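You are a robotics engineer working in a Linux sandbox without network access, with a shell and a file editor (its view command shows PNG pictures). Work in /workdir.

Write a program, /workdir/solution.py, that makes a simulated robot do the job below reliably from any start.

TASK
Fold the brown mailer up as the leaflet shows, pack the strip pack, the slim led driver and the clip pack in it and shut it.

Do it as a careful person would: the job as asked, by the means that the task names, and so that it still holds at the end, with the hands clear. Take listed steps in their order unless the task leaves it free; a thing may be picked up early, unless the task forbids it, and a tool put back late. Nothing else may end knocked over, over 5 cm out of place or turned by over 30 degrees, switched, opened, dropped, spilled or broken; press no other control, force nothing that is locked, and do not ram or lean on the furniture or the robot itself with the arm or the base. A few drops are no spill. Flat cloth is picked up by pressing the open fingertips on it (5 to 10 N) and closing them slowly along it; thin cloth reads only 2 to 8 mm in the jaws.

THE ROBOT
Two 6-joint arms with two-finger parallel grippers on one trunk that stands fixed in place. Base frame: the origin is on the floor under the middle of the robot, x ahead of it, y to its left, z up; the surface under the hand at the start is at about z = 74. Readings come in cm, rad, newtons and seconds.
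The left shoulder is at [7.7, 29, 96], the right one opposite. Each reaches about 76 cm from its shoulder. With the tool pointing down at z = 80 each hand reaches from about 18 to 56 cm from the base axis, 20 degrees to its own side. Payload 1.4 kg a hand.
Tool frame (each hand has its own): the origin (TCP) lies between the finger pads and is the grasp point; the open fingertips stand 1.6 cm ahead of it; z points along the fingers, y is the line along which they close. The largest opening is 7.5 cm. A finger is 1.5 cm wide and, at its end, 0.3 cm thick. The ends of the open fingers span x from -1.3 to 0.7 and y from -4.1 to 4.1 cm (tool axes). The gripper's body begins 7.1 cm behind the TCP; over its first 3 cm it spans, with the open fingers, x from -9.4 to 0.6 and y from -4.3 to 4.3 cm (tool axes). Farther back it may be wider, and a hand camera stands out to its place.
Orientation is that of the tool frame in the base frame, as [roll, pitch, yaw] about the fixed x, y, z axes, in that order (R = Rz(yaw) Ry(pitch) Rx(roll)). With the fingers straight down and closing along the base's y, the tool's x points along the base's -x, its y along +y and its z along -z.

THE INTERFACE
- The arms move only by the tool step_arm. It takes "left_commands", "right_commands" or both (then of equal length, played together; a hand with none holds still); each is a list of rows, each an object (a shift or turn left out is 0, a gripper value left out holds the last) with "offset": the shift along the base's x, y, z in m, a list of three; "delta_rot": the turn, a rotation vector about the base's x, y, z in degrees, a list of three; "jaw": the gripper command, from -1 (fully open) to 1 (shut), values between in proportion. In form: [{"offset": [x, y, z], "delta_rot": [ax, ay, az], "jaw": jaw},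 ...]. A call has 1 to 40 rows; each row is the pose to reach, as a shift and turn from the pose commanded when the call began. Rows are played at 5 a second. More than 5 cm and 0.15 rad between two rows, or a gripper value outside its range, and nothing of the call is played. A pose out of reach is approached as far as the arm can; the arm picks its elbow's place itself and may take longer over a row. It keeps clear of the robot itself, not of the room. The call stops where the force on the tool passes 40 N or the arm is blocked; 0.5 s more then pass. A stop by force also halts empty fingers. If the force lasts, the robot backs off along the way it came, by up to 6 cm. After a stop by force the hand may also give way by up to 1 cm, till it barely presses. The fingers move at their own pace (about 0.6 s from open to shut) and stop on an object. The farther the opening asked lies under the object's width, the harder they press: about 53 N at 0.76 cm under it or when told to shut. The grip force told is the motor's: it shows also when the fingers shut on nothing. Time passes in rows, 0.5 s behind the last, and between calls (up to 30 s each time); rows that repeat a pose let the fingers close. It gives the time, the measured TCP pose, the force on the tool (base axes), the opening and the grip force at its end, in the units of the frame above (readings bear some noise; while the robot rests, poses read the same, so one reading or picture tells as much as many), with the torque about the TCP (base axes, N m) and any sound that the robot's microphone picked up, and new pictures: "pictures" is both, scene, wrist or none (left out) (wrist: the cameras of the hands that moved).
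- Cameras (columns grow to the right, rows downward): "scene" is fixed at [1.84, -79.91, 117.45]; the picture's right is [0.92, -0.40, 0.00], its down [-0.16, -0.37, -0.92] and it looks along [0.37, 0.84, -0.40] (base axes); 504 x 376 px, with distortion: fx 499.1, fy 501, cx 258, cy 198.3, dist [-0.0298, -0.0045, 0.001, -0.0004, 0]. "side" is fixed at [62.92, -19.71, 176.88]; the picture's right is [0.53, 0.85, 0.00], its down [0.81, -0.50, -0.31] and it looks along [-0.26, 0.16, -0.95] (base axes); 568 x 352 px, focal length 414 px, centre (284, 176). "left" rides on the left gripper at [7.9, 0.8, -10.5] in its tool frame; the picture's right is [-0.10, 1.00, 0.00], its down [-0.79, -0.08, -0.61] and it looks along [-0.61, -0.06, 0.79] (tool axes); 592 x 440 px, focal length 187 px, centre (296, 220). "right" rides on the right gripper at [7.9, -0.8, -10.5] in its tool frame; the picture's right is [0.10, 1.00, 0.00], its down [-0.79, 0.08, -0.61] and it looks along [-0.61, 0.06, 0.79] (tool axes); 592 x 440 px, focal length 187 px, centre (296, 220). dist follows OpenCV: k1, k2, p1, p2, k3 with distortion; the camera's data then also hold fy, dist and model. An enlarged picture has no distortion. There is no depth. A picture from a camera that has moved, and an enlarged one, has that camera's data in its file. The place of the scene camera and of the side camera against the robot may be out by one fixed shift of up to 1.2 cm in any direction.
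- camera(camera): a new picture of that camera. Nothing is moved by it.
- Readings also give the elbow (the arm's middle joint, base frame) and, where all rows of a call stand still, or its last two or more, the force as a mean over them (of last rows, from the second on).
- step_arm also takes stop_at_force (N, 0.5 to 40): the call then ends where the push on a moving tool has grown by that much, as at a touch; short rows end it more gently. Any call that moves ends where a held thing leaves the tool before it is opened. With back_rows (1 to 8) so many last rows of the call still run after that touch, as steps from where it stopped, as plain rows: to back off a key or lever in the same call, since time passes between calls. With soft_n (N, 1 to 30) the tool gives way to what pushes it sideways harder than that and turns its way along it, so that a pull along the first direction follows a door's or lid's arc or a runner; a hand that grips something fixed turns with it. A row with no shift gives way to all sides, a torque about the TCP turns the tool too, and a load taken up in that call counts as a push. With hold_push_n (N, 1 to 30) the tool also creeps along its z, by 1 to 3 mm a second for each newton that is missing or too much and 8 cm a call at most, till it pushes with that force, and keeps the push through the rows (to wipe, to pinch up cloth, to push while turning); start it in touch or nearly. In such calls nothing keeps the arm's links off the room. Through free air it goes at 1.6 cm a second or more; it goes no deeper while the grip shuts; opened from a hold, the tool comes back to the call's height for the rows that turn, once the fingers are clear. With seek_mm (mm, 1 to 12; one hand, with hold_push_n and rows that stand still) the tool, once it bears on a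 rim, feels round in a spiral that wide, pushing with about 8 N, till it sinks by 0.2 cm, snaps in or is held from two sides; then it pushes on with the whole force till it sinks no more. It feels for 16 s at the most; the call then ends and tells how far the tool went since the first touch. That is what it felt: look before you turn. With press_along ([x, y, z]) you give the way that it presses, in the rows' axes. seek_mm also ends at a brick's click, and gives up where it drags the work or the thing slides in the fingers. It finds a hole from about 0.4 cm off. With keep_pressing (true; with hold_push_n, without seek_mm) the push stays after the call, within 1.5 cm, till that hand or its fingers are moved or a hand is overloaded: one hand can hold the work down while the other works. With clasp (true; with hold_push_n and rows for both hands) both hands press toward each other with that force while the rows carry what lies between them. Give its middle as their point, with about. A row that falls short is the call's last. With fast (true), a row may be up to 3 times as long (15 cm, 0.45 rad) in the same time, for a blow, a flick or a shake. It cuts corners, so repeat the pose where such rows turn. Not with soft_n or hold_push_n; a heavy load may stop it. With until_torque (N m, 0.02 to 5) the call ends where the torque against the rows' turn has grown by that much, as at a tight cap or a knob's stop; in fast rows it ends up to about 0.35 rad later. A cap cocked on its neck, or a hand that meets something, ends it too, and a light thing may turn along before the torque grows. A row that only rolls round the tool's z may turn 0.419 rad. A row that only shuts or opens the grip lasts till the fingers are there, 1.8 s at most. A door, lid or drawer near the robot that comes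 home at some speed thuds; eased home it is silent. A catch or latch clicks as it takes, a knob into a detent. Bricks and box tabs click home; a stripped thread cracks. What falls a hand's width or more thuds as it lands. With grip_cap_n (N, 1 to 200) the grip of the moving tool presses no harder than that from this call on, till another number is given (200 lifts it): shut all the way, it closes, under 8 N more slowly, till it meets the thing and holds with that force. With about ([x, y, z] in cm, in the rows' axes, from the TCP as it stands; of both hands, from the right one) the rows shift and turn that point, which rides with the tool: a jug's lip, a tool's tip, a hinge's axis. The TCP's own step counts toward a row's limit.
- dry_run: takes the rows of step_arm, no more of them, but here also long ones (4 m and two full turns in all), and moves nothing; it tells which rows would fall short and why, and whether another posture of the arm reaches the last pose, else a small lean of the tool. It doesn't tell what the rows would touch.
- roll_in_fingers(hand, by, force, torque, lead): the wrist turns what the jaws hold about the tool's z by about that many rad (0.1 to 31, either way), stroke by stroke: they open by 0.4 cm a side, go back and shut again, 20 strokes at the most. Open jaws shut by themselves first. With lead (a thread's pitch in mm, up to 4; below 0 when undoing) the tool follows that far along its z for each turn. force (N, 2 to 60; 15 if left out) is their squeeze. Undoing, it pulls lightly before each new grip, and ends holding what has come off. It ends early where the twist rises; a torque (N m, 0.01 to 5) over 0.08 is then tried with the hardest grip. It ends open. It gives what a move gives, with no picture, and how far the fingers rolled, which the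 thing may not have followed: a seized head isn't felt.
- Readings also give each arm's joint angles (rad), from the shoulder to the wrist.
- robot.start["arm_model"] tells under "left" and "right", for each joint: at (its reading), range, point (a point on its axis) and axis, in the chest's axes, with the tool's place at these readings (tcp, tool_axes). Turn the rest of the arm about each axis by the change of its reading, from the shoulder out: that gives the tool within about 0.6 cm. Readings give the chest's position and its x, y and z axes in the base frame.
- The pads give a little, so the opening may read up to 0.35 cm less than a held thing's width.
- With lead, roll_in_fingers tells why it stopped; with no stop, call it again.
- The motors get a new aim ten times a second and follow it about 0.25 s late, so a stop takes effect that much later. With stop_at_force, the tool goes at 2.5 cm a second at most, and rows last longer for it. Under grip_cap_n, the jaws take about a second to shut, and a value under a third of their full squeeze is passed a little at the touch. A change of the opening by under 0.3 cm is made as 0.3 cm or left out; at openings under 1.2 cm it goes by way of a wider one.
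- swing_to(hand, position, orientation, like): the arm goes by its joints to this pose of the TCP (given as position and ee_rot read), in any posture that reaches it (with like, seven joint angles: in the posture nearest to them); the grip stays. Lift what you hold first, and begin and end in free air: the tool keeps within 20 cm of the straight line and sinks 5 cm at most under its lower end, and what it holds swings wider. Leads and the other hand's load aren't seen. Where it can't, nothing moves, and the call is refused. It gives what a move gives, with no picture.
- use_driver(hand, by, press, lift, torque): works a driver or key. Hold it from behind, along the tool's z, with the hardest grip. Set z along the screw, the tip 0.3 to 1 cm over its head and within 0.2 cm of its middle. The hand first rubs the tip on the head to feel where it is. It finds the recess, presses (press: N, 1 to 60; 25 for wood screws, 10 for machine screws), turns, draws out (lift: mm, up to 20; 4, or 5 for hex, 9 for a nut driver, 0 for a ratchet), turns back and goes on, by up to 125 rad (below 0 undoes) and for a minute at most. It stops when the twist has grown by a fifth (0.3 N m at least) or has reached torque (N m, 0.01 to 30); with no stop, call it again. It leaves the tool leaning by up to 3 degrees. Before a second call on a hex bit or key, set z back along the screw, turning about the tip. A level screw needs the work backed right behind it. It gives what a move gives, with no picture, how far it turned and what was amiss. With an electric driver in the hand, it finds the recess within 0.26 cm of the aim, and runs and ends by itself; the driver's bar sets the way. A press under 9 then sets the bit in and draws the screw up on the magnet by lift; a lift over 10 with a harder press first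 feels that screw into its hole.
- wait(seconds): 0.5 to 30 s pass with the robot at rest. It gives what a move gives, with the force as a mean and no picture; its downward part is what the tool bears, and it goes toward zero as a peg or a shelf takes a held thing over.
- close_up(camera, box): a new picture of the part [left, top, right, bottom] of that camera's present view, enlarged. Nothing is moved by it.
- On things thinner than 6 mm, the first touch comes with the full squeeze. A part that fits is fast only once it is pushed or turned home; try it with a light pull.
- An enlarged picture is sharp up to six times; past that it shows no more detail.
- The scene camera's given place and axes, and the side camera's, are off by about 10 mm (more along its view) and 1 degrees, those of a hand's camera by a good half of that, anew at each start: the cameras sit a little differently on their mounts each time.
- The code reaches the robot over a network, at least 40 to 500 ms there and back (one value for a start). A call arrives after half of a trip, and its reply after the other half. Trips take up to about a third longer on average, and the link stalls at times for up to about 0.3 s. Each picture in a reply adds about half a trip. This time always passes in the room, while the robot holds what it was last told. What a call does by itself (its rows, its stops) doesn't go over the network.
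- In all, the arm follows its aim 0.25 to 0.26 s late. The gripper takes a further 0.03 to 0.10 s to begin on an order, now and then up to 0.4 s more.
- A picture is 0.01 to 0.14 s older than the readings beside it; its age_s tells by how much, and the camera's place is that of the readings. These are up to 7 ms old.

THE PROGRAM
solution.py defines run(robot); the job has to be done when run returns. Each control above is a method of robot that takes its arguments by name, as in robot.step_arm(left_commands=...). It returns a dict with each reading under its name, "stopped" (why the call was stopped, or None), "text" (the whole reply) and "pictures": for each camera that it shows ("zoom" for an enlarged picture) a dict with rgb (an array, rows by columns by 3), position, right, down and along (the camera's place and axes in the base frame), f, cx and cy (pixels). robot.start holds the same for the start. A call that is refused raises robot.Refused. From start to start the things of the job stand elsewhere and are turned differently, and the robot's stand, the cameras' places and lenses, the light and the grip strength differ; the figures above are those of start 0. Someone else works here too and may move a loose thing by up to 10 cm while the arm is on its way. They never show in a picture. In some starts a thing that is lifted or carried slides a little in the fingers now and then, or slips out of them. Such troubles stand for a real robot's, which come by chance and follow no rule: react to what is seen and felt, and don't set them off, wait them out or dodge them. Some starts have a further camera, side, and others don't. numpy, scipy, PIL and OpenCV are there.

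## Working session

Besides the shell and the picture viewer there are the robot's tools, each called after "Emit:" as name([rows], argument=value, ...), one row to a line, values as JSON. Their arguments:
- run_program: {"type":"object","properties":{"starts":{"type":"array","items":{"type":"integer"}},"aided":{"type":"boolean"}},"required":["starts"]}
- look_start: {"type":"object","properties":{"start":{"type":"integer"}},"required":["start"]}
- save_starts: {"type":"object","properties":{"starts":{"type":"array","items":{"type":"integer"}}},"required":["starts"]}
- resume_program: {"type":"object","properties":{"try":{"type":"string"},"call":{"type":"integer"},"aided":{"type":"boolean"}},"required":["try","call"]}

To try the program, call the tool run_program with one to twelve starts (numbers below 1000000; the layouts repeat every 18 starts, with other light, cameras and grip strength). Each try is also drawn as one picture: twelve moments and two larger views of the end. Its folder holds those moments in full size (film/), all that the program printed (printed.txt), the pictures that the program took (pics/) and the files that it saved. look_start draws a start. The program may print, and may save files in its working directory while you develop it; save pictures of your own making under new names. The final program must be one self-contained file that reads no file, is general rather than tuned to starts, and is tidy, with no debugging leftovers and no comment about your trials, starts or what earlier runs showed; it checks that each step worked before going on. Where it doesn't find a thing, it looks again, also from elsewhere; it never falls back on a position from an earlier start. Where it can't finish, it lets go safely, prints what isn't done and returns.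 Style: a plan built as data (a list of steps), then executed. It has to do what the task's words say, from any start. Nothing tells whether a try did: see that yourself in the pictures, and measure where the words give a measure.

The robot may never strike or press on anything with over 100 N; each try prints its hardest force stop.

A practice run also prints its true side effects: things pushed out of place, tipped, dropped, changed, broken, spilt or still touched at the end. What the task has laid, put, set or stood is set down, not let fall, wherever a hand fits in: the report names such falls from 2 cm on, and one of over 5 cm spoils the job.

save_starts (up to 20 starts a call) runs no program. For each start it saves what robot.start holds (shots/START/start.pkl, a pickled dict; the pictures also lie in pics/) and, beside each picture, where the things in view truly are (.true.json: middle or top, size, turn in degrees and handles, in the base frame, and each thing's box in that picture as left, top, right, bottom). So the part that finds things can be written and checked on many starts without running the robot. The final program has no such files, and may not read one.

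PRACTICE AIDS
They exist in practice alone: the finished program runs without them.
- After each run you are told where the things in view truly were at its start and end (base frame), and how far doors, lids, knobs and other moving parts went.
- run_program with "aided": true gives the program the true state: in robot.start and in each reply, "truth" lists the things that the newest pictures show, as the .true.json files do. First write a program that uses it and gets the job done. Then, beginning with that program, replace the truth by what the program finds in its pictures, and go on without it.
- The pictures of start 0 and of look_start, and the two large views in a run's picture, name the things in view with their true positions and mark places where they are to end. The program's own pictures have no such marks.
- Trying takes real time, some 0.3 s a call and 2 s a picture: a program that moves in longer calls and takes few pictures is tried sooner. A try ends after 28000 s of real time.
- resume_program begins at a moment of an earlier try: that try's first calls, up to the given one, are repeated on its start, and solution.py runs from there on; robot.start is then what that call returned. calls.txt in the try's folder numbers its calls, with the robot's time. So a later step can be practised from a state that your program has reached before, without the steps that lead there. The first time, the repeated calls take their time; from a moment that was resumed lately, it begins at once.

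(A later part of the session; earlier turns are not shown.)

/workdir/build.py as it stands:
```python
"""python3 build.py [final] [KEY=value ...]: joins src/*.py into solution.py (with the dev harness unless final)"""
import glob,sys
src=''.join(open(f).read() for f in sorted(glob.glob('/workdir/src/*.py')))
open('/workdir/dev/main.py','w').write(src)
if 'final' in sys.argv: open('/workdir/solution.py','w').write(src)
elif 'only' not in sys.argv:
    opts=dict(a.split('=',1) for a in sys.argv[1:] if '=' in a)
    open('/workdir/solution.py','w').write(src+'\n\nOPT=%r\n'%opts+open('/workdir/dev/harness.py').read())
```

```bash
cd /workdir && cat src/f_fold.py
```

```text
# ----------------------------------------------------------------------- folding the walls

MIDDLE, WORK = flat(38, 0, 0), flat(40, 0, 0)  # where the back wall is raised, and where the box is made


def require(condition, trouble):
    if not condition:
        raise Trouble(trouble)


def carried(job, hand, goal, frame, share=1.0):
    """Where a pose gets to when the mailer is moved that share of the way to a goal in the room."""
    return job.from_room(hand, blend(job.place, goal, share) @ mirrored(hand, frame))


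def raising(job, hand):
    """The way of a hand that raises the back wall by its ear, and brings the mailer to the middle."""
    return [carried(job, hand, MIDDLE, low_grip(wall, 42), share) for wall, share in (
        (15, 0), (25, 0.15), (35, 0.4), (45, 0.65), (58, 0.9), (73, 1))]


def ear_margin(job, hand, skew, slant):
    """How well the hands reach all that it takes to get hold of a back ear in this way."""
    poses = [on_ear(0, 6.3), on_ear(28, 7.5), on_ear(22, 9, 45, skew, 3), on_ear(5, 6.8, 45, skew, 3),
             low_grip(0, 45, slant)]
    return min(job.margin(hand, poses + raising(job, hand) * (slant == 22)), job.margin(OTHER[hand], [holder(0)]))


def first_grip(job):
    """The hand that reaches its back ear best, the skew with which it pries and the slant of its grip."""
    def merit(choice):
        hand, skew, slant = choice
        margin = ear_margin(job, *choice)
        begun = job.angles[hand + ' back ear'] > 10
        return (True, begun, slant, -abs(skew), margin) if margin > 0.11 else (False, False, 0, 0, margin)

    best = max(((hand, skew, slant) for hand in SIDE for skew in (0, 12, 24, 33) for slant in (22, 10, 0)), key=merit)
    require(merit(best)[-1] > 0.02, 'no hand reaches a back ear')
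    return best


def pry_ear(job, hand, force):
    """Lifts a flat ear by pushing a fingertip against its cut edge and raising it. Tells whether it met the edge."""
    def on_edge(ear, push, reach=5.56):
        axes = ear_panel('back', 0, ear)[:3, :3]
        return job.pushing(hand, shifted(on_ear(ear, reach), felt), axes @ [0, -push, min(2, ear / 8)], tip)

    tip, felt = finger(1, 4), np.zeros(3)
    job.move(hand, [shifted(on_ear(0, 6.7), height * UP) for height in (3, 0.6)], 4, step=1, hold=1)
    job.bear_down(hand, on_ear(0, 6.7), 4)
    felt[2] = apply(job.at(hand), tip)[2] - 0.08
    job.move(hand, [on_edge(0, 0, 6.7), on_edge(0, 0, 4.9), on_edge(0, force, 5.2)], step=0.4, hold=1)
    beyond = EAR_V + 5.56 - apply(job.at(hand), tip)[1]
    if beyond < 1.4:
        felt[1] = -beyond
        job.move(hand, [on_edge(ear, force) for ear in range(5, 51, 5)], step=0.4, hold=1)
    job.move(hand, [on_edge(35, 0), on_edge(28, 0, 7.5)], step=0.8)
    return beyond < 1.4


def scoop_ear(job, hand, skew, slant, low):
    """Slips the lower finger under a lifted ear at the angle low, and grips the ear."""
    stages = ((15, 7.5, 5.5), (low, 6.8, 5.5), (1.2 * low, 4.8, 5.5), (25, 4.6, 4.5), (43, 4.4, 3), (43, 2.4, 3))
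    job.move(hand, [on_ear(angle, reach, 45, skew, width) for angle, reach, width in stages],
             [width for *_, width in stages], step=1)
    job.move(hand, low_grip(0, 45, slant), 1.2)
    if job.grip(hand, low_grip(0, 45, slant)):
        return True
    job.let_go(hand, 3)
    return False


def take_back_ear(job):
    """One hand holds the blank down, the other gets a back ear between its fingers. Gives that hand and its slant."""
    def still_in_place(shift):
        before = job.place
        job.look({ear: ((2, 18, 34), 5)}, shift)
        return np.linalg.norm((job.place - before)[:3, 3]) < 2.5 and ear_margin(job, hand, skew, slant) > 0.02

    for force, low in product((8, 9, 10, 11), (5, 2.5, 0)):
        hand, skew, slant = first_grip(job)
        helper, ear, ready = OTHER[hand], hand + ' back ear', on_ear(22, 9, 45, skew, 3)
        job.move_both({hand: ready, helper: holder(10)}, {hand: 3, helper: 0}, step=4)
        if not still_in_place(2):
            continue
        job.move(helper, [holder(1.5), holder(0.7)], step=1.2, hold=1)
        lifted, taken = job.angles[ear] > 10, False
        with suppress(Trouble):
            job.bear_down(helper, holder(0), 17)
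            if not lifted:
                met_edge = pry_ear(job, hand, force)
                job.move(hand, ready, 3)
                lifted = still_in_place(1) and (job.angles[ear] > 10 or not met_edge)
            taken = lifted and scoop_ear(job, hand, skew, slant, low)
        job.move(helper, shifted(job.at(helper), 11 * UP))
        if taken:
            return hand, slant
        job.move(hand, shifted(job.at(hand), [0, 1, 2]), 3)
    raise Trouble('the back ear could not be lifted')


def draw_blank_near(job, hand, slant):
    """Draws the blank to where the hand can take its ear with the slant that it needs."""
    goal = flat(min(37, job.place[0, 3]), 3 * SIDE[hand], 14 * SIDE[hand])
    job.move(hand, [carried(job, hand, goal, low_grip(4, 45, slant), share) for share in (0, 0.5, 1)], step=1.5)
    job.place = goal
    job.move(hand, low_grip(0, 33, slant), step=1)
    job.let_go(hand, 2.5)
    job.look({hand + ' back ear': (30, 8)}, shift=2)


def raise_back_wall(job):
    """One hand raises the wall by its ear, then both take the ears from above."""
    hand, slant = take_back_ear(job)
    for _ in range(2):
        if slant < 22:
            draw_blank_near(job, hand, slant)
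            hand, slant = take_back_ear(job)
    require(slant == 22, 'the blank could not be drawn near')
    helper = OTHER[hand]
    job.travel({helper: MIDDLE @ mirrored(helper, tool([-2, 22, 16], lean(-50, 18), V))}, {helper: 3}, step=4)
    job.move(hand, raising(job, hand), step=1.3, hold=1)
    job.place = MIDDLE
    job.move(helper, backed(high_grip(70, 0), 8), step=4)
    for _ in range(3):
        job.look({'back': (71, 5), 'base': (0, 2), hand + ' back ear': (40, 5)}, shift=1.5)
        wall = job.angles['back'] - job.angles['base']
        job.move(helper, [backed(high_grip(wall, 0), 4), high_grip(wall, 0)], 3, step=1.5)
        if job.grip(helper, high_grip(wall, 0)):
            break
        job.let_go(helper)
    require(job.width(helper) < 1, 'the raised back wall could not be taken over')
    job.move(hand, low_grip(wall, 35), 3, hold=3)
    job.move(hand, backed(low_grip(wall, 30), 7), step=2)
    job.move(helper, high_grip(92, 0), step=1, hold=1)
    for _ in range(3):
        job.move(hand, backed(shifted(high_grip(90, 0), -U), 8), 4.5, step=2)
        job.look({'back': (89, 4), 'base': (1, 2), hand + ' back ear': (32, 6)})
        job.move(hand, shifted(high_grip(90, 0), -2.6 * sin(job.angles[hand + ' back ear']) * U), step=2)
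        if job.grip(hand, high_grip(90, 0)):
            return
        job.let_go(hand, 4)
    raise Trouble('the second back ear could not be taken')


def crease_back_wall(job):
    """Bends the wall far over, so that it will stand upright by itself."""
    def bend(stages, **options):
        job.move_both({hand: [job.pushing(hand, high_grip(wall, ear), force * panel('back', {'back': wall})[:3, 2], TCP)
                              for wall, ear, force in stages] for hand in SIDE}, step=1, **options)

    goal = flat(46.5, 0, 0)
    job.move_both({hand: carried(job, hand, goal, high_grip(92, 0)) for hand in SIDE}, step=1.5, hold=1)
    job.place = goal
    job.look({'back': (90, 4), 'base': (1, 2), 'left back ear': (0, 4), 'right back ear': (0, 4)})
    bend([(110, -15, 4), (130, -40, 5), (150, -62, 7), (164, -80, 11)], hold=12)
    bend([(150, -62, 3), (130, -40, 2), (110, -15, 1), (92, 0, 0), (90, 12, 0)], hold=1)
    require(all(0.1 < job.width(hand) < 0.8 for hand in SIDE), 'a back ear slipped out')


def raise_front_wall(job):
    """The right hand tips the blank back, the left one takes the front wall from below."""
    goal = flat(44.5, -1.5, -8)
    job.move_both({hand: carried(job, hand, goal, high_grip(88, 4)) for hand in SIDE}, step=1.5, hold=1)
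    job.place = goal
    job.let_go('left', 3, 4.5)
    job.move('right', [high_grip(75, 2), high_grip(63, 0)], step=1, hold=1)
    job.move('left', tool([-2, 20, 17], lean(-80, 30), -U), 5, step=4)
    for _ in range(3):
        job.move('left', shifted(scoop(56, -13, 8, 5), 3 * V), 5, step=4)
        job.look({'base': (10, 5), 'back': (74, 5), 'front': (job.angles['front'], 8), 'left back ear': (-4, 6)})
        job.move('left', [scoop(56, -13.8, 4, 5), scoop(55, -13.4, 0.8, 5), scoop(50, -10, 0.7, 5)], step=1.2)
        job.move('left', [scoop(50, -9.6, 2.5, 5), scoop(50, -9.6, 2.5, 2.5), scoop(50, -8.4, 2.9, 0.3)],
                 [5, 2.5, 0.9], step=0.4)
        if job.grip('left', scoop(50, -8.4, 2.9, 0.3)):
            break
        job.let_go('left', 5)
    require(job.width('left') < 0.8, 'the front wall could not be taken')
    job.move('right', high_grip(63, 0), 3, hold=2)
    job.move('right', [backed(high_grip(63, 0), 5), shifted(backed(high_grip(63, 0), 5), [-3, 3, 6])], step=2)
    job.move('left', [shifted(clamp(wall), UP) for wall in (60, 75, 94)], step=1.2, hold=1)
    require(0.1 < job.width('left') < 0.8, 'the front wall slipped out')
    job.move('left', shifted(clamp(94), -2 * UP), step=0.25, stop_at_force=7)
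    job.move('right', LOOKOUT, 0, step=4)
    job.look({'base': (0, 1), 'front': (90, 4), 'back': (78, 8), 'right back ear': (-4, 6)}, shift=1.5)


def drag(job, hand):
    start = job.aim(hand)
    end = carried(job, hand, WORK, start)
    job.move(hand, [shifted(start, 0.4 * UP), shifted(end, 0.4 * UP), end], step=1.5, hold=1)
    job.place = WORK


def centre_mailer(job):
    """The hand on the front wall brings the mailer to where both hands can work on it."""
    drag(job, 'left')
    job.look({'base': (0, 1), 'front': (90, 3), 'back': (job.angles['back'], 3)}, shift=1.5)
    upright = clamp()
    upright[2, 3] = job.at('left')[2, 3] - 0.2
    job.settle('left', upright)
    job.look({'base': (0, 1), 'front': (90, 2), 'back': (job.angles['back'], 2)})


def fold_ear(job, hand, wall):
    """Sweeps an ear far round, so that it springs back to square."""
    def sweep(ear):
        return ear_sweep(wall, job.angles[wall], ear)[0]

    def push(ear):
        frame, way = ear_sweep(wall, job.angles[wall], ear)
        return job.pushing(hand, frame, max(0, 0.8 + 0.024 * ear) * way)

    first = min(job.angles[f'{hand} {wall} ear'], 40)
    start = sweep(first - 18)
    job.move(hand, [shifted(start, [0, 7, 6]), shifted(start, [0, 3, 0.5])], 0, step=3)
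    job.move(hand, [start] + [push(ear) for ear in (*np.arange(first, 100, 15), *np.linspace(110, 165, 5))],
             step=1.2, hold=2)
    job.move(hand, [sweep(ear) for ear in (140, 115, 90, 65)] + [shifted(sweep(65), [0, 3, 6])], step=2)


def fold_ears(job, hand):
    todo = ['back', 'front']
    for _ in range(3):
        for wall in todo:
            fold_ear(job, hand, wall)
        job.move(hand, LOOKOUT, step=4)
        job.look({'back': (job.angles['back'], 8), 'front': (90, 2),
                  f'{hand} back ear': (88, 30), f'{hand} front ear': (88, 30)})
        todo = [wall for wall in ('back', 'front') if job.angles[f'{hand} {wall} ear'] < 70]
        if not todo:
            return
    raise Trouble(f'a {hand} ear did not fold')


def change_hands(job, hand):
    """A hand takes the front wall over from the other."""
    for _ in range(3):
        job.move(hand, backed(clamp(), 7), 4, step=3)
        job.move(hand, clamp(), step=1.5)
        if job.grip(hand, clamp()):
            break
        job.let_go(hand, 4)
    require(job.width(hand) < 0.8, 'the front wall could not be taken over')
    job.let_go(OTHER[hand])
    job.settle(hand, shifted(clamp(), -0.3 * UP))
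    job.move(OTHER[hand], LOOKOUT, 0, step=4)
    job.look({'front': (90, 2), 'back': (job.angles['back'], 3)})


def hold_both_walls(job, hand):
    """Sets the back wall upright; then one grip on the overlapping ears holds both walls."""
    aim = 87
    for _ in range(4):
        if job.angles['back'] > 85:
            break
        start = behind_lid(job.angles['back'] - 8)
        job.move(hand, [shifted(backed(start, 7), [-5, 2, 1]), backed(start, 5), start], 0, step=3)
        job.move(hand, [behind_lid(80), behind_lid(aim)], step=1.2, hold=1)
        job.move(hand, [behind_lid(83), behind_lid(81), backed(behind_lid(81), 7)], step=2)
        job.move(hand, LOOKOUT, step=4)
        job.look({'back': (87, 4), 'front': (90, 2)})
        aim += min(88 - job.angles['back'], 6)
    for _ in range(3):
        job.move(hand, [shifted(BOTH_EARS, [-3, 7, 9]), shifted(BOTH_EARS, 7 * UP)], 3.5, step=3)
        job.move(hand, BOTH_EARS, step=1.5, hold=1)
        if job.grip(hand, BOTH_EARS):
            job.let_go(OTHER[hand])
            return
        job.let_go(hand, 3.5)
    raise Trouble('the ears could not be gripped')


def raise_side(job, hand):
    """The holding hand lifts the mailer a little, so that the fingers get under the flat side."""
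    def under(v, height):
        return side_tool([-2.5, v, height], np.interp(v, [22, 26], [50, 36]), FINGER_END)

    helper = OTHER[hand]
    held = job.aim(helper)
    job.move_both({helper: shifted(held, 2.5 * UP), hand: under(27, 6)}, {hand: 0}, step=3)
    job.move(hand, [under(26, 0.9), under(22, 0.9)], step=1.3)
    job.move_both({helper: held, hand: roller(18, 0, 50, 0)[0]}, step=1)
    job.move(hand, [rolling(job, hand, outer, 0, 50, 0, 1.2 + outer / 60) for outer in (30, 45)], step=1.5)


def rolling(job, hand, outer, fold, tilt, width, force):
    frame, way = roller(outer, fold, tilt, width)
    return job.pushing(hand, frame, force * way, (0.3, -width / 2, 1.6))


def roll_side(job, hand):
    """Stands the outer wall up, and rolls the inner one over the ears and down."""
    job.move(hand, [rolling(job, hand, outer, 0, 50, 0, 1.2 + outer / 60) for outer in (60, 75, 90)], 0,
             step=1.5, hold=1)
    stages = [(20, 50, 2, 3.5), (40, 50, 4.4, 4)]
    stages += [(fold, roller_span(fold)[0], roller_span(fold)[1] + 0.4, 3) for fold in (60, 75, 90)]
    job.move(hand, [rolling(job, hand, 90, *stage) for stage in stages], [stage[2] for stage in stages],
             step=1, hold=1)
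    folds = (105, 120, 135)
    job.move(hand, [roller(90, fold, *roller_span(fold))[0] for fold in folds],
             [roller_span(fold)[1] for fold in folds], step=0.6, hold=2)
    job.move(hand, squeezer(15, 4.6, 1.6), 4.6, step=0.5)


def squeeze_side(job, hand):
    """Shuts the fingers low on both walls, so that the inner one's tabs ride over the floor."""
    for height, tilt in ((1, 0), (0.6, 12), (0.8, 20), (0.4, 6)):
        job.move(hand, squeezer(8, 4.2, height), 4.2, step=0.5)
        job.move(hand, [squeezer(4, 3, height), squeezer(2, 2, height), squeezer(tilt, 0.9, height)], [3, 2, 0.9], step=0.3)
        if job.grip(hand, squeezer(0, 0.9, height), 0.6, 1.3):
            return
    raise Trouble(f'the {hand} inner wall did not roll down')


def seat_side(job, hand):
    """Draws the inner wall's tabs into their slots with a light grip, then presses them home from above."""
    for v in (9.15, 9, 9.3, 9.1, 8.9):
        on_top = tool([-0.5, v, 7.7], lean(0, 20), -U)
        job.move(hand, squeezer(0, 0.9, 1), 0, hold=3, grip_cap_n=12)
        job.move(hand, shifted(job.aim(hand), -0.7 * UP), step=0.3, hold=2)
        job.move(hand, job.aim(hand), 3, hold=2, grip_cap_n=200)
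        job.move(hand, astride(9), step=3)
        job.move(hand, shifted(on_top, UP), 0, hold=2)
        job.look()
        job.move(hand, on_top, step=1)
        job.settle(hand, on_top)
        job.move(hand, shifted(job.aim(hand), -1.9 * UP), step=0.4, hold=2)
        bears = job.at(hand)[2, 3] - job.aim(hand)[2, 3] > 0.35
        job.move(hand, shifted(on_top, 1.5 * UP))
        if bears and job.heard.count('click') >= 2:
            return
        job.move(hand, astride(9), 3, hold=1)
        job.move(hand, [astride(3), squeezer(0, 0.9, 1)], step=1.5)
        job.grip(hand, squeezer(0, 0.9, 1))
    raise Trouble(f'the {hand} tabs did not click home')


def lock_side(job, hand):
    job.move(hand, LOOKOUT, 0, step=4)
    job.angles['front'] = 88
    job.look({'back': (job.angles['back'], 2)})
    raise_side(job, hand)
    job.angles.update({hand + ' top': 10, hand + ' inner': 9})
    job.look({hand + ' outer': (36, 5)})
    job.heard = ''
    roll_side(job, hand)
    squeeze_side(job, hand)
    job.angles.update({hand + ' outer': 90, hand + ' top': 90, hand + ' inner': 90})
    seat_side(job, hand)


def grip_side(job, hand):
    job.move(hand, astride(9), 3, hold=1)
    job.move(hand, astride(3))
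    return job.grip(hand, astride(3), 0.6, 1.3)


def hold_locked_side(job, hand):
    require(grip_side(job, hand), 'the locked side could not be gripped')
    job.let_go(OTHER[hand])


def centre_box(job, lookout=LOOKOUT):
    """Looks at the box from both sides, and draws it back to the middle if it has been shifted."""
    for _ in range(4):
        job.travel({hand: WORK @ mirrored(hand, lookout) for hand in SIDE}, step=4)
        job.look({'back': (90, 2), 'front': (90, 2)})
        if np.linalg.norm((job.place - WORK)[:3, 3]) < 2.2 and abs(yaw_of(job.place)) < 6:
            return
        hand = max(SIDE, key=lambda hand: job.margin(hand, [astride(3), astride(9)]))
        if grip_side(job, hand):
            drag(job, hand)
        job.let_go(hand, 3, 8)
    raise Trouble('the box could not be brought to the middle')


def let_go_of_box(job, hand):
    job.let_go(hand, 3, 8)
    centre_box(job)
```

```bash
cd /workdir && cp -r src /tmp/src_094 && python3 build.py final && python3 -c "import solution; print('ok')" && cat S && cat dev/harness.py
```

```text
ok
#!/bin/bash
# short summary of the newest N runs (or of run numbers given after N)
if [ $# -gt 1 ]; then shift; ds=$(for r in "$@"; do ls -d /workdir/runs/$(printf %03d $r)_*/; done); else ds=$(ls -d /workdir/runs/*/ | tail -${1:-1}); fi
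for d in $ds; do echo "## $d"; python3 - "$d" <<'P'
import sys,re
L=open(sys.argv[1]+'log.txt').read().split('\n');steps=[];last=None
for l in L:
    m=re.match(r'=== call (\d+), (\d+) s: (.*)',l)
    if m:
        if last: steps.append('%s@%s/%d'%(''.join(w[:3] for w in last[2].split() if w!='the'),last[0],int(m[2])-int(last[1])))
        last=m.groups()
    elif re.search('STOPPED|CRASH|FIXED|NOTE',l) or '!!' in l and not re.search('click, click|as much as was asked|left the tool|dry_run',l): print(l[:210])
print(' '.join(steps),'| last',last)
P
done
# ---- development harness: logging, truth, resume, data set
import builtins, os, pickle, sys, time, traceback, zlib


def log(*a):
    with open('log.txt', 'a') as f: builtins.print(*a, file=f)


def fmt(a, n=1): return '[' + ' '.join('%.*f' % (n, x) for x in np.ravel(a)) + ']'


def short(n): return n.replace('left ', 'L').replace('right ', 'R').replace('front ear', 'fe').replace('back ear', 'be')


def panel_name(n):
    return n[13:].replace('wall top', 'top').replace(' wall', '').replace('lid wing', 'wing').replace(' flap', '')


class H:
    n = 0; truth = {}; fresh = {}; gauge = np.eye(4); title = ''; shown = {}; looks = 0; views = []; box = None


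def true_place():
    T = H.fresh
    m = H.truth.get('brown mailer')
    ref = {'front wall': (-5.9, 0), 'back wall': (5.9, 0), 'left outer wall': (0, 9.84), 'right outer wall': (0, -9.84)}
    A, Q = [], []
    if 'brown mailer' in T: A.append((0, 0)); Q.append(m['centre'][:2])
    for k, p in ref.items():
        if 'brown mailer ' + k in T: A.append(p); Q.append(T['brown mailer ' + k]['pivot'][:2])
    if m is None or not A or (len(A) < 2 and 'brown mailer' not in T): return H.box
    A = np.array(A) @ [1, 1j]; Q = np.array(Q) @ [1, 1j]
    z = np.sum((Q - Q.mean()) * np.conj(A - A.mean())) + (20 if 'brown mailer' in T else 0) * np.exp(1j * np.radians(m['yaw'] + 90))
    a = np.angle(z); c = Q.mean() - A.mean() * np.exp(1j * a)
    if m['tilt'] > 3 and 'brown mailer back wall' in T:
        c = np.array(T['brown mailer back wall']['pivot'][:2]) @ [1, 1j] - 5.9 * np.exp(1j * a)
    H.box = flat(c.real, c.imag, np.degrees(a))
    return H.box


def true_angles():
    A = {panel_name(k): t['now'] for k, t in H.truth.items() if k.startswith('brown mailer ') and 'now' in t}
    if 'brown mailer' in H.truth: A['base'] = H.truth['brown mailer']['tilt']
    return A


def xyz(P): return [P[0, 3], P[1, 3], yaw_of(P)]


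def note(reply):
    if 'truth' in reply:
        H.fresh = {t['name']: t for t in reply['truth']}
        H.truth.update(H.fresh)


def where():
    s = [f for f in traceback.extract_stack() if f.name not in (
        'where', 'h_travel', 'h_look', 'move', 'move_both', 'run', '<module>', 'h_run') and 'solution' in f.filename or 'main.py' in f.filename and f.name not in ('move', 'move_both')]
    return '/'.join('%s:%d' % (f.name, f.lineno) for f in s[-2:]) if s[-1].name in ('grip', 'let_go', 'settle', 'release', 'bend') else '%s:%d' % (s[-1].name, s[-1].lineno)


_call, _travel, _look, _view = Job.call, Job.travel, Job.look, Job.view


def h_call(job, control, **k):
    H.n += 1
    reply = _call(job, control, **k)
    note(reply)
    if control == 'camera': H.picture = reply['pictures'][k['camera']]
    odd = [l for l in reply['text'].split('\n') if l.strip() and not l.startswith(('clock', 'left_', 'right_', 'chest', 'left joints', 'right joints', 'stops so far'))]
    if odd and control not in ('camera', 'close_up'): log('   !! #%d' % H.n, control, str(odd)[:330])
    return reply


def changes():
    out = []
    A = true_angles()
    for k, v in A.items():
        if abs(v - H.shown.get(k, 0)) >= float(OPT.get("fine", 1.5)): out.append('%s=%.0f' % (short(k), v)); H.shown[k] = v
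    for k in THINGS:
        if k in H.truth:
            t = H.truth[k]; p = np.r_[t['centre'], t['yaw'], t['tilt']]
            if k not in H.shown or np.abs((p - H.shown[k]) / [1, 1, 1, 10, 10]).max() > .25: out.append('%s%s' % (k[:2], fmt(p))); H.shown[k] = p
    return ' '.join(out)


def h_travel(job, ways, widths=None, **k):
    try:
        return _travel(job, ways, widths, **k)
    finally:
        out = ['#%d %.0fs' % (H.n, job.reading['clock']), where()]
        for hand in ways:
            p = apply(job.at(hand), FINGER_END)
            F = job.place[:3, :3].T @ job.reading.get(hand + '_mean force', job.reading[hand + '_force']) * [1, SIDE[hand], 1]
            out += [hand[0].upper() + fmt(p), 'lag' + fmt(p - apply(job.aim(hand), FINGER_END)), 'F' + fmt(F, 0), 'w%.2f' % job.width(hand) + ('g%.0f' % job.reading[hand + '_grasp_force'] if job.width(hand) > 1.4 and job.reading[hand + '_grasp_force'] > 1 else '')]
        if H.truth and true_place() is not None:
            e = xyz(inverse(job.place) @ H.gauge @ H.box)
            if np.abs(np.array(e) / [1, 1, 5]).max() > .25: out.append('box' + fmt(e))
            out.append(changes())
        log(*out)


def h_view(job, hand):
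    view = _view(job, hand)
    p = dict(H.picture); p['rgb'] = cv2.imencode('.png', np.ascontiguousarray(p['rgb']))[1]
    H.views.append(dict(hand=hand, picture=p, pose=view.pose, hand_pose=job.true(hand), width=job.width(hand), read=job.read(hand),
                        truth=dict(H.truth), fresh=list(H.fresh), gauge=H.gauge, where=where(), n=H.n, title=H.title))
    with open('views.pkl', 'ab') as f: pickle.dump(H.views[-1], f)
    return view


def h_look(job, *a, **k):
    H.views = []; before = (job.place.copy(), dict(job.angles)); t0 = time.process_time(); spot = where()
    try:
        return _look(job, *a, **k)
    finally:
        doubts = (a[0] if a else k.get('doubts')) or {}
        out = ['  LOOK', spot, '%.1fs' % (time.process_time() - t0)]
        if H.truth and true_place() is not None:
            P, A = H.gauge @ H.box, true_angles()
            e = xyz(inverse(job.place) @ P)
            out += ['err' + fmt(e, 2)] + ['%s %.0f/%.0f' % (short(n), job.angles[n], A.get(n, np.nan)) for n in doubts]
            with open('looks.pkl', 'ab') as f: pickle.dump(dict(where=spot, title=H.title, n=[v['n'] for v in H.views], before=before, args=(a, k), place=P, angles=A, got=(job.place, dict(job.angles))), f)
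            if not OPT.get('fix'):
                if np.abs(np.array(e) / [1, 1, 6]).max() > .55 or any(n in A and abs(job.angles[n] - A[n]) > (4 if n in ('back', 'base', 'front') else 14) for n in doubts): out.append('NOTE')
            else:
                if np.abs(np.array(e) / [1, 1, 6]).max() > .45: out.append('FIXED place'); job.place = P
                for n, (_, doubt) in doubts.items():
                    if n in A and abs(job.angles[n] - A[n]) > (3 if n in ('back', 'base', 'front') else 6): out.append('FIXED ' + short(n)); job.angles[n] = A[n]
        else:
            out += [fmt(xyz(job.place))] + ['%s %.0f' % (short(n), job.angles[n]) for n in doubts]
        log(*out, getattr(job, 'quality', ''))


Job.call, Job.travel, Job.look, Job.view = h_call, h_travel, h_look, h_view


def probe(job, hand):
    v = job.view(hand); A = {**job.angles, **true_angles()}
    f = Fit([v], H.gauge @ true_place(), A, dict.fromkeys(PANELS, 0.01), 0.001, (1., .04))
    T = job.from_room(hand, f.cameras[0] @ inverse(job.arms[hand].mount)); R = job.at(hand)
    log('   probe', hand, 'tip seen-read', fmt(apply(T, FINGER_END) - apply(R, FINGER_END), 2), 'rot', fmt(np.degrees(rotation_vector(T[:3, :3] @ R[:3, :3].T))), f.matches, round(f.support, 2))


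Job.probe = probe


def state_key(r): return np.array([r['clock'], *r['left_position'], *r['right_position']])


def save(job, number):
    job.call('wait', seconds=.5)
    state = {k: v for k, v in job.__dict__.items() if k not in ('robot', 'reading', 'arms')}
    arms = {h: (a.given_mount, a.errors) for h, a in job.arms.items()}
    hs = {k: getattr(H, k) for k in ('n', 'truth', 'gauge', 'shown', 'box')}
    pickle.dump((number, PLAN[number][0] if number < len(PLAN) else '', state, arms, hs), open('/workdir/states2/%s.pkl' % '_'.join(map(str, state_key(job.reading))), 'wb'))
    log('=== call %d, %.0f s: %s' % (H.n, job.reading['clock'], PLAN[number][0] if number < len(PLAN) else 'END'))


def restore(robot):
    job = Job.__new__(Job); job.robot, job.reading = robot, robot.start
    num = lambda f: np.array([float(a) for a in f[:-4].split('_')])
    f = min(os.listdir('/workdir/states2'), key=lambda f: np.abs(num(f) - state_key(robot.start)).sum())
    if 'state' in OPT: f = [g for g in os.listdir('/workdir/states2') if g.startswith(OPT['state'])][0]
    number, title, state, arms, hs = pickle.load(open('/workdir/states2/' + f, 'rb'))
    log('resumed', f, 'off', fmt(num(f) - state_key(robot.start), 2))
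    job.__dict__.update(state); job.arms = {}
    for k, v in DEFAULTS().items(): job.__dict__.setdefault(k, v)
    for h, (m, e) in arms.items(): job.arms[h] = Arm(h, m); job.arms[h].set_errors(e)
    for k, v in hs.items(): setattr(H, k, v)
    titles = [p[0] for p in PLAN]
    return job, titles.index(OPT['at'].replace('_', ' ')) if 'at' in OPT else titles.index(title) if title in titles else number


def DEFAULTS(): return dict(packed=set(), first_hand='left')


def run(robot):
    os.makedirs('/workdir/states2', exist_ok=True)
    if robot.start['clock'] > 0: job, first = restore(robot)
    else: job, first = Job(robot), 0
    note(robot.start)
    if 'do' in OPT:
        job.aims = {h: job.read(h) for h in SIDE}
        return exec(open('/workdir/tmp/%s.py' % OPT['do']).read(), globals(), {'job': job})
    for number in range(first, len(PLAN) + 1):
        if number > first: save(job, number)
        if number == len(PLAN): break
        H.title, step, *arguments = PLAN[number]
        if H.title.replace(' ', '_') == OPT.get('until'): break
        try:
            step(job, *arguments)
        except (Trouble, robot.Refused) as trouble:
            log('STOPPED', H.title, repr(trouble)); print('STOPPED', H.title, repr(trouble)); break
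        except Exception:
            log('CRASH', traceback.format_exc()); print('CRASH', traceback.format_exc()[-600:]); break
        if number == 0:
            for h, a in job.arms.items(): log(h, 'foot', fmt(a.errors[:3]), fmt(np.degrees(a.errors[3:6])), 'joints', fmt(np.degrees(a.errors[6:12])), 'mount', fmt(a.errors[12:15], 2), fmt(np.degrees(a.errors[15:])))
            if H.truth and true_place() is not None:
                H.gauge = job.place @ inverse(H.box); log('gauge', fmt(xyz(inverse(H.box) @ job.place), 2), 'blank', fmt(xyz(H.box)))
    if H.truth: log('final', {short(k): round(v) for k, v in true_angles().items()})
```

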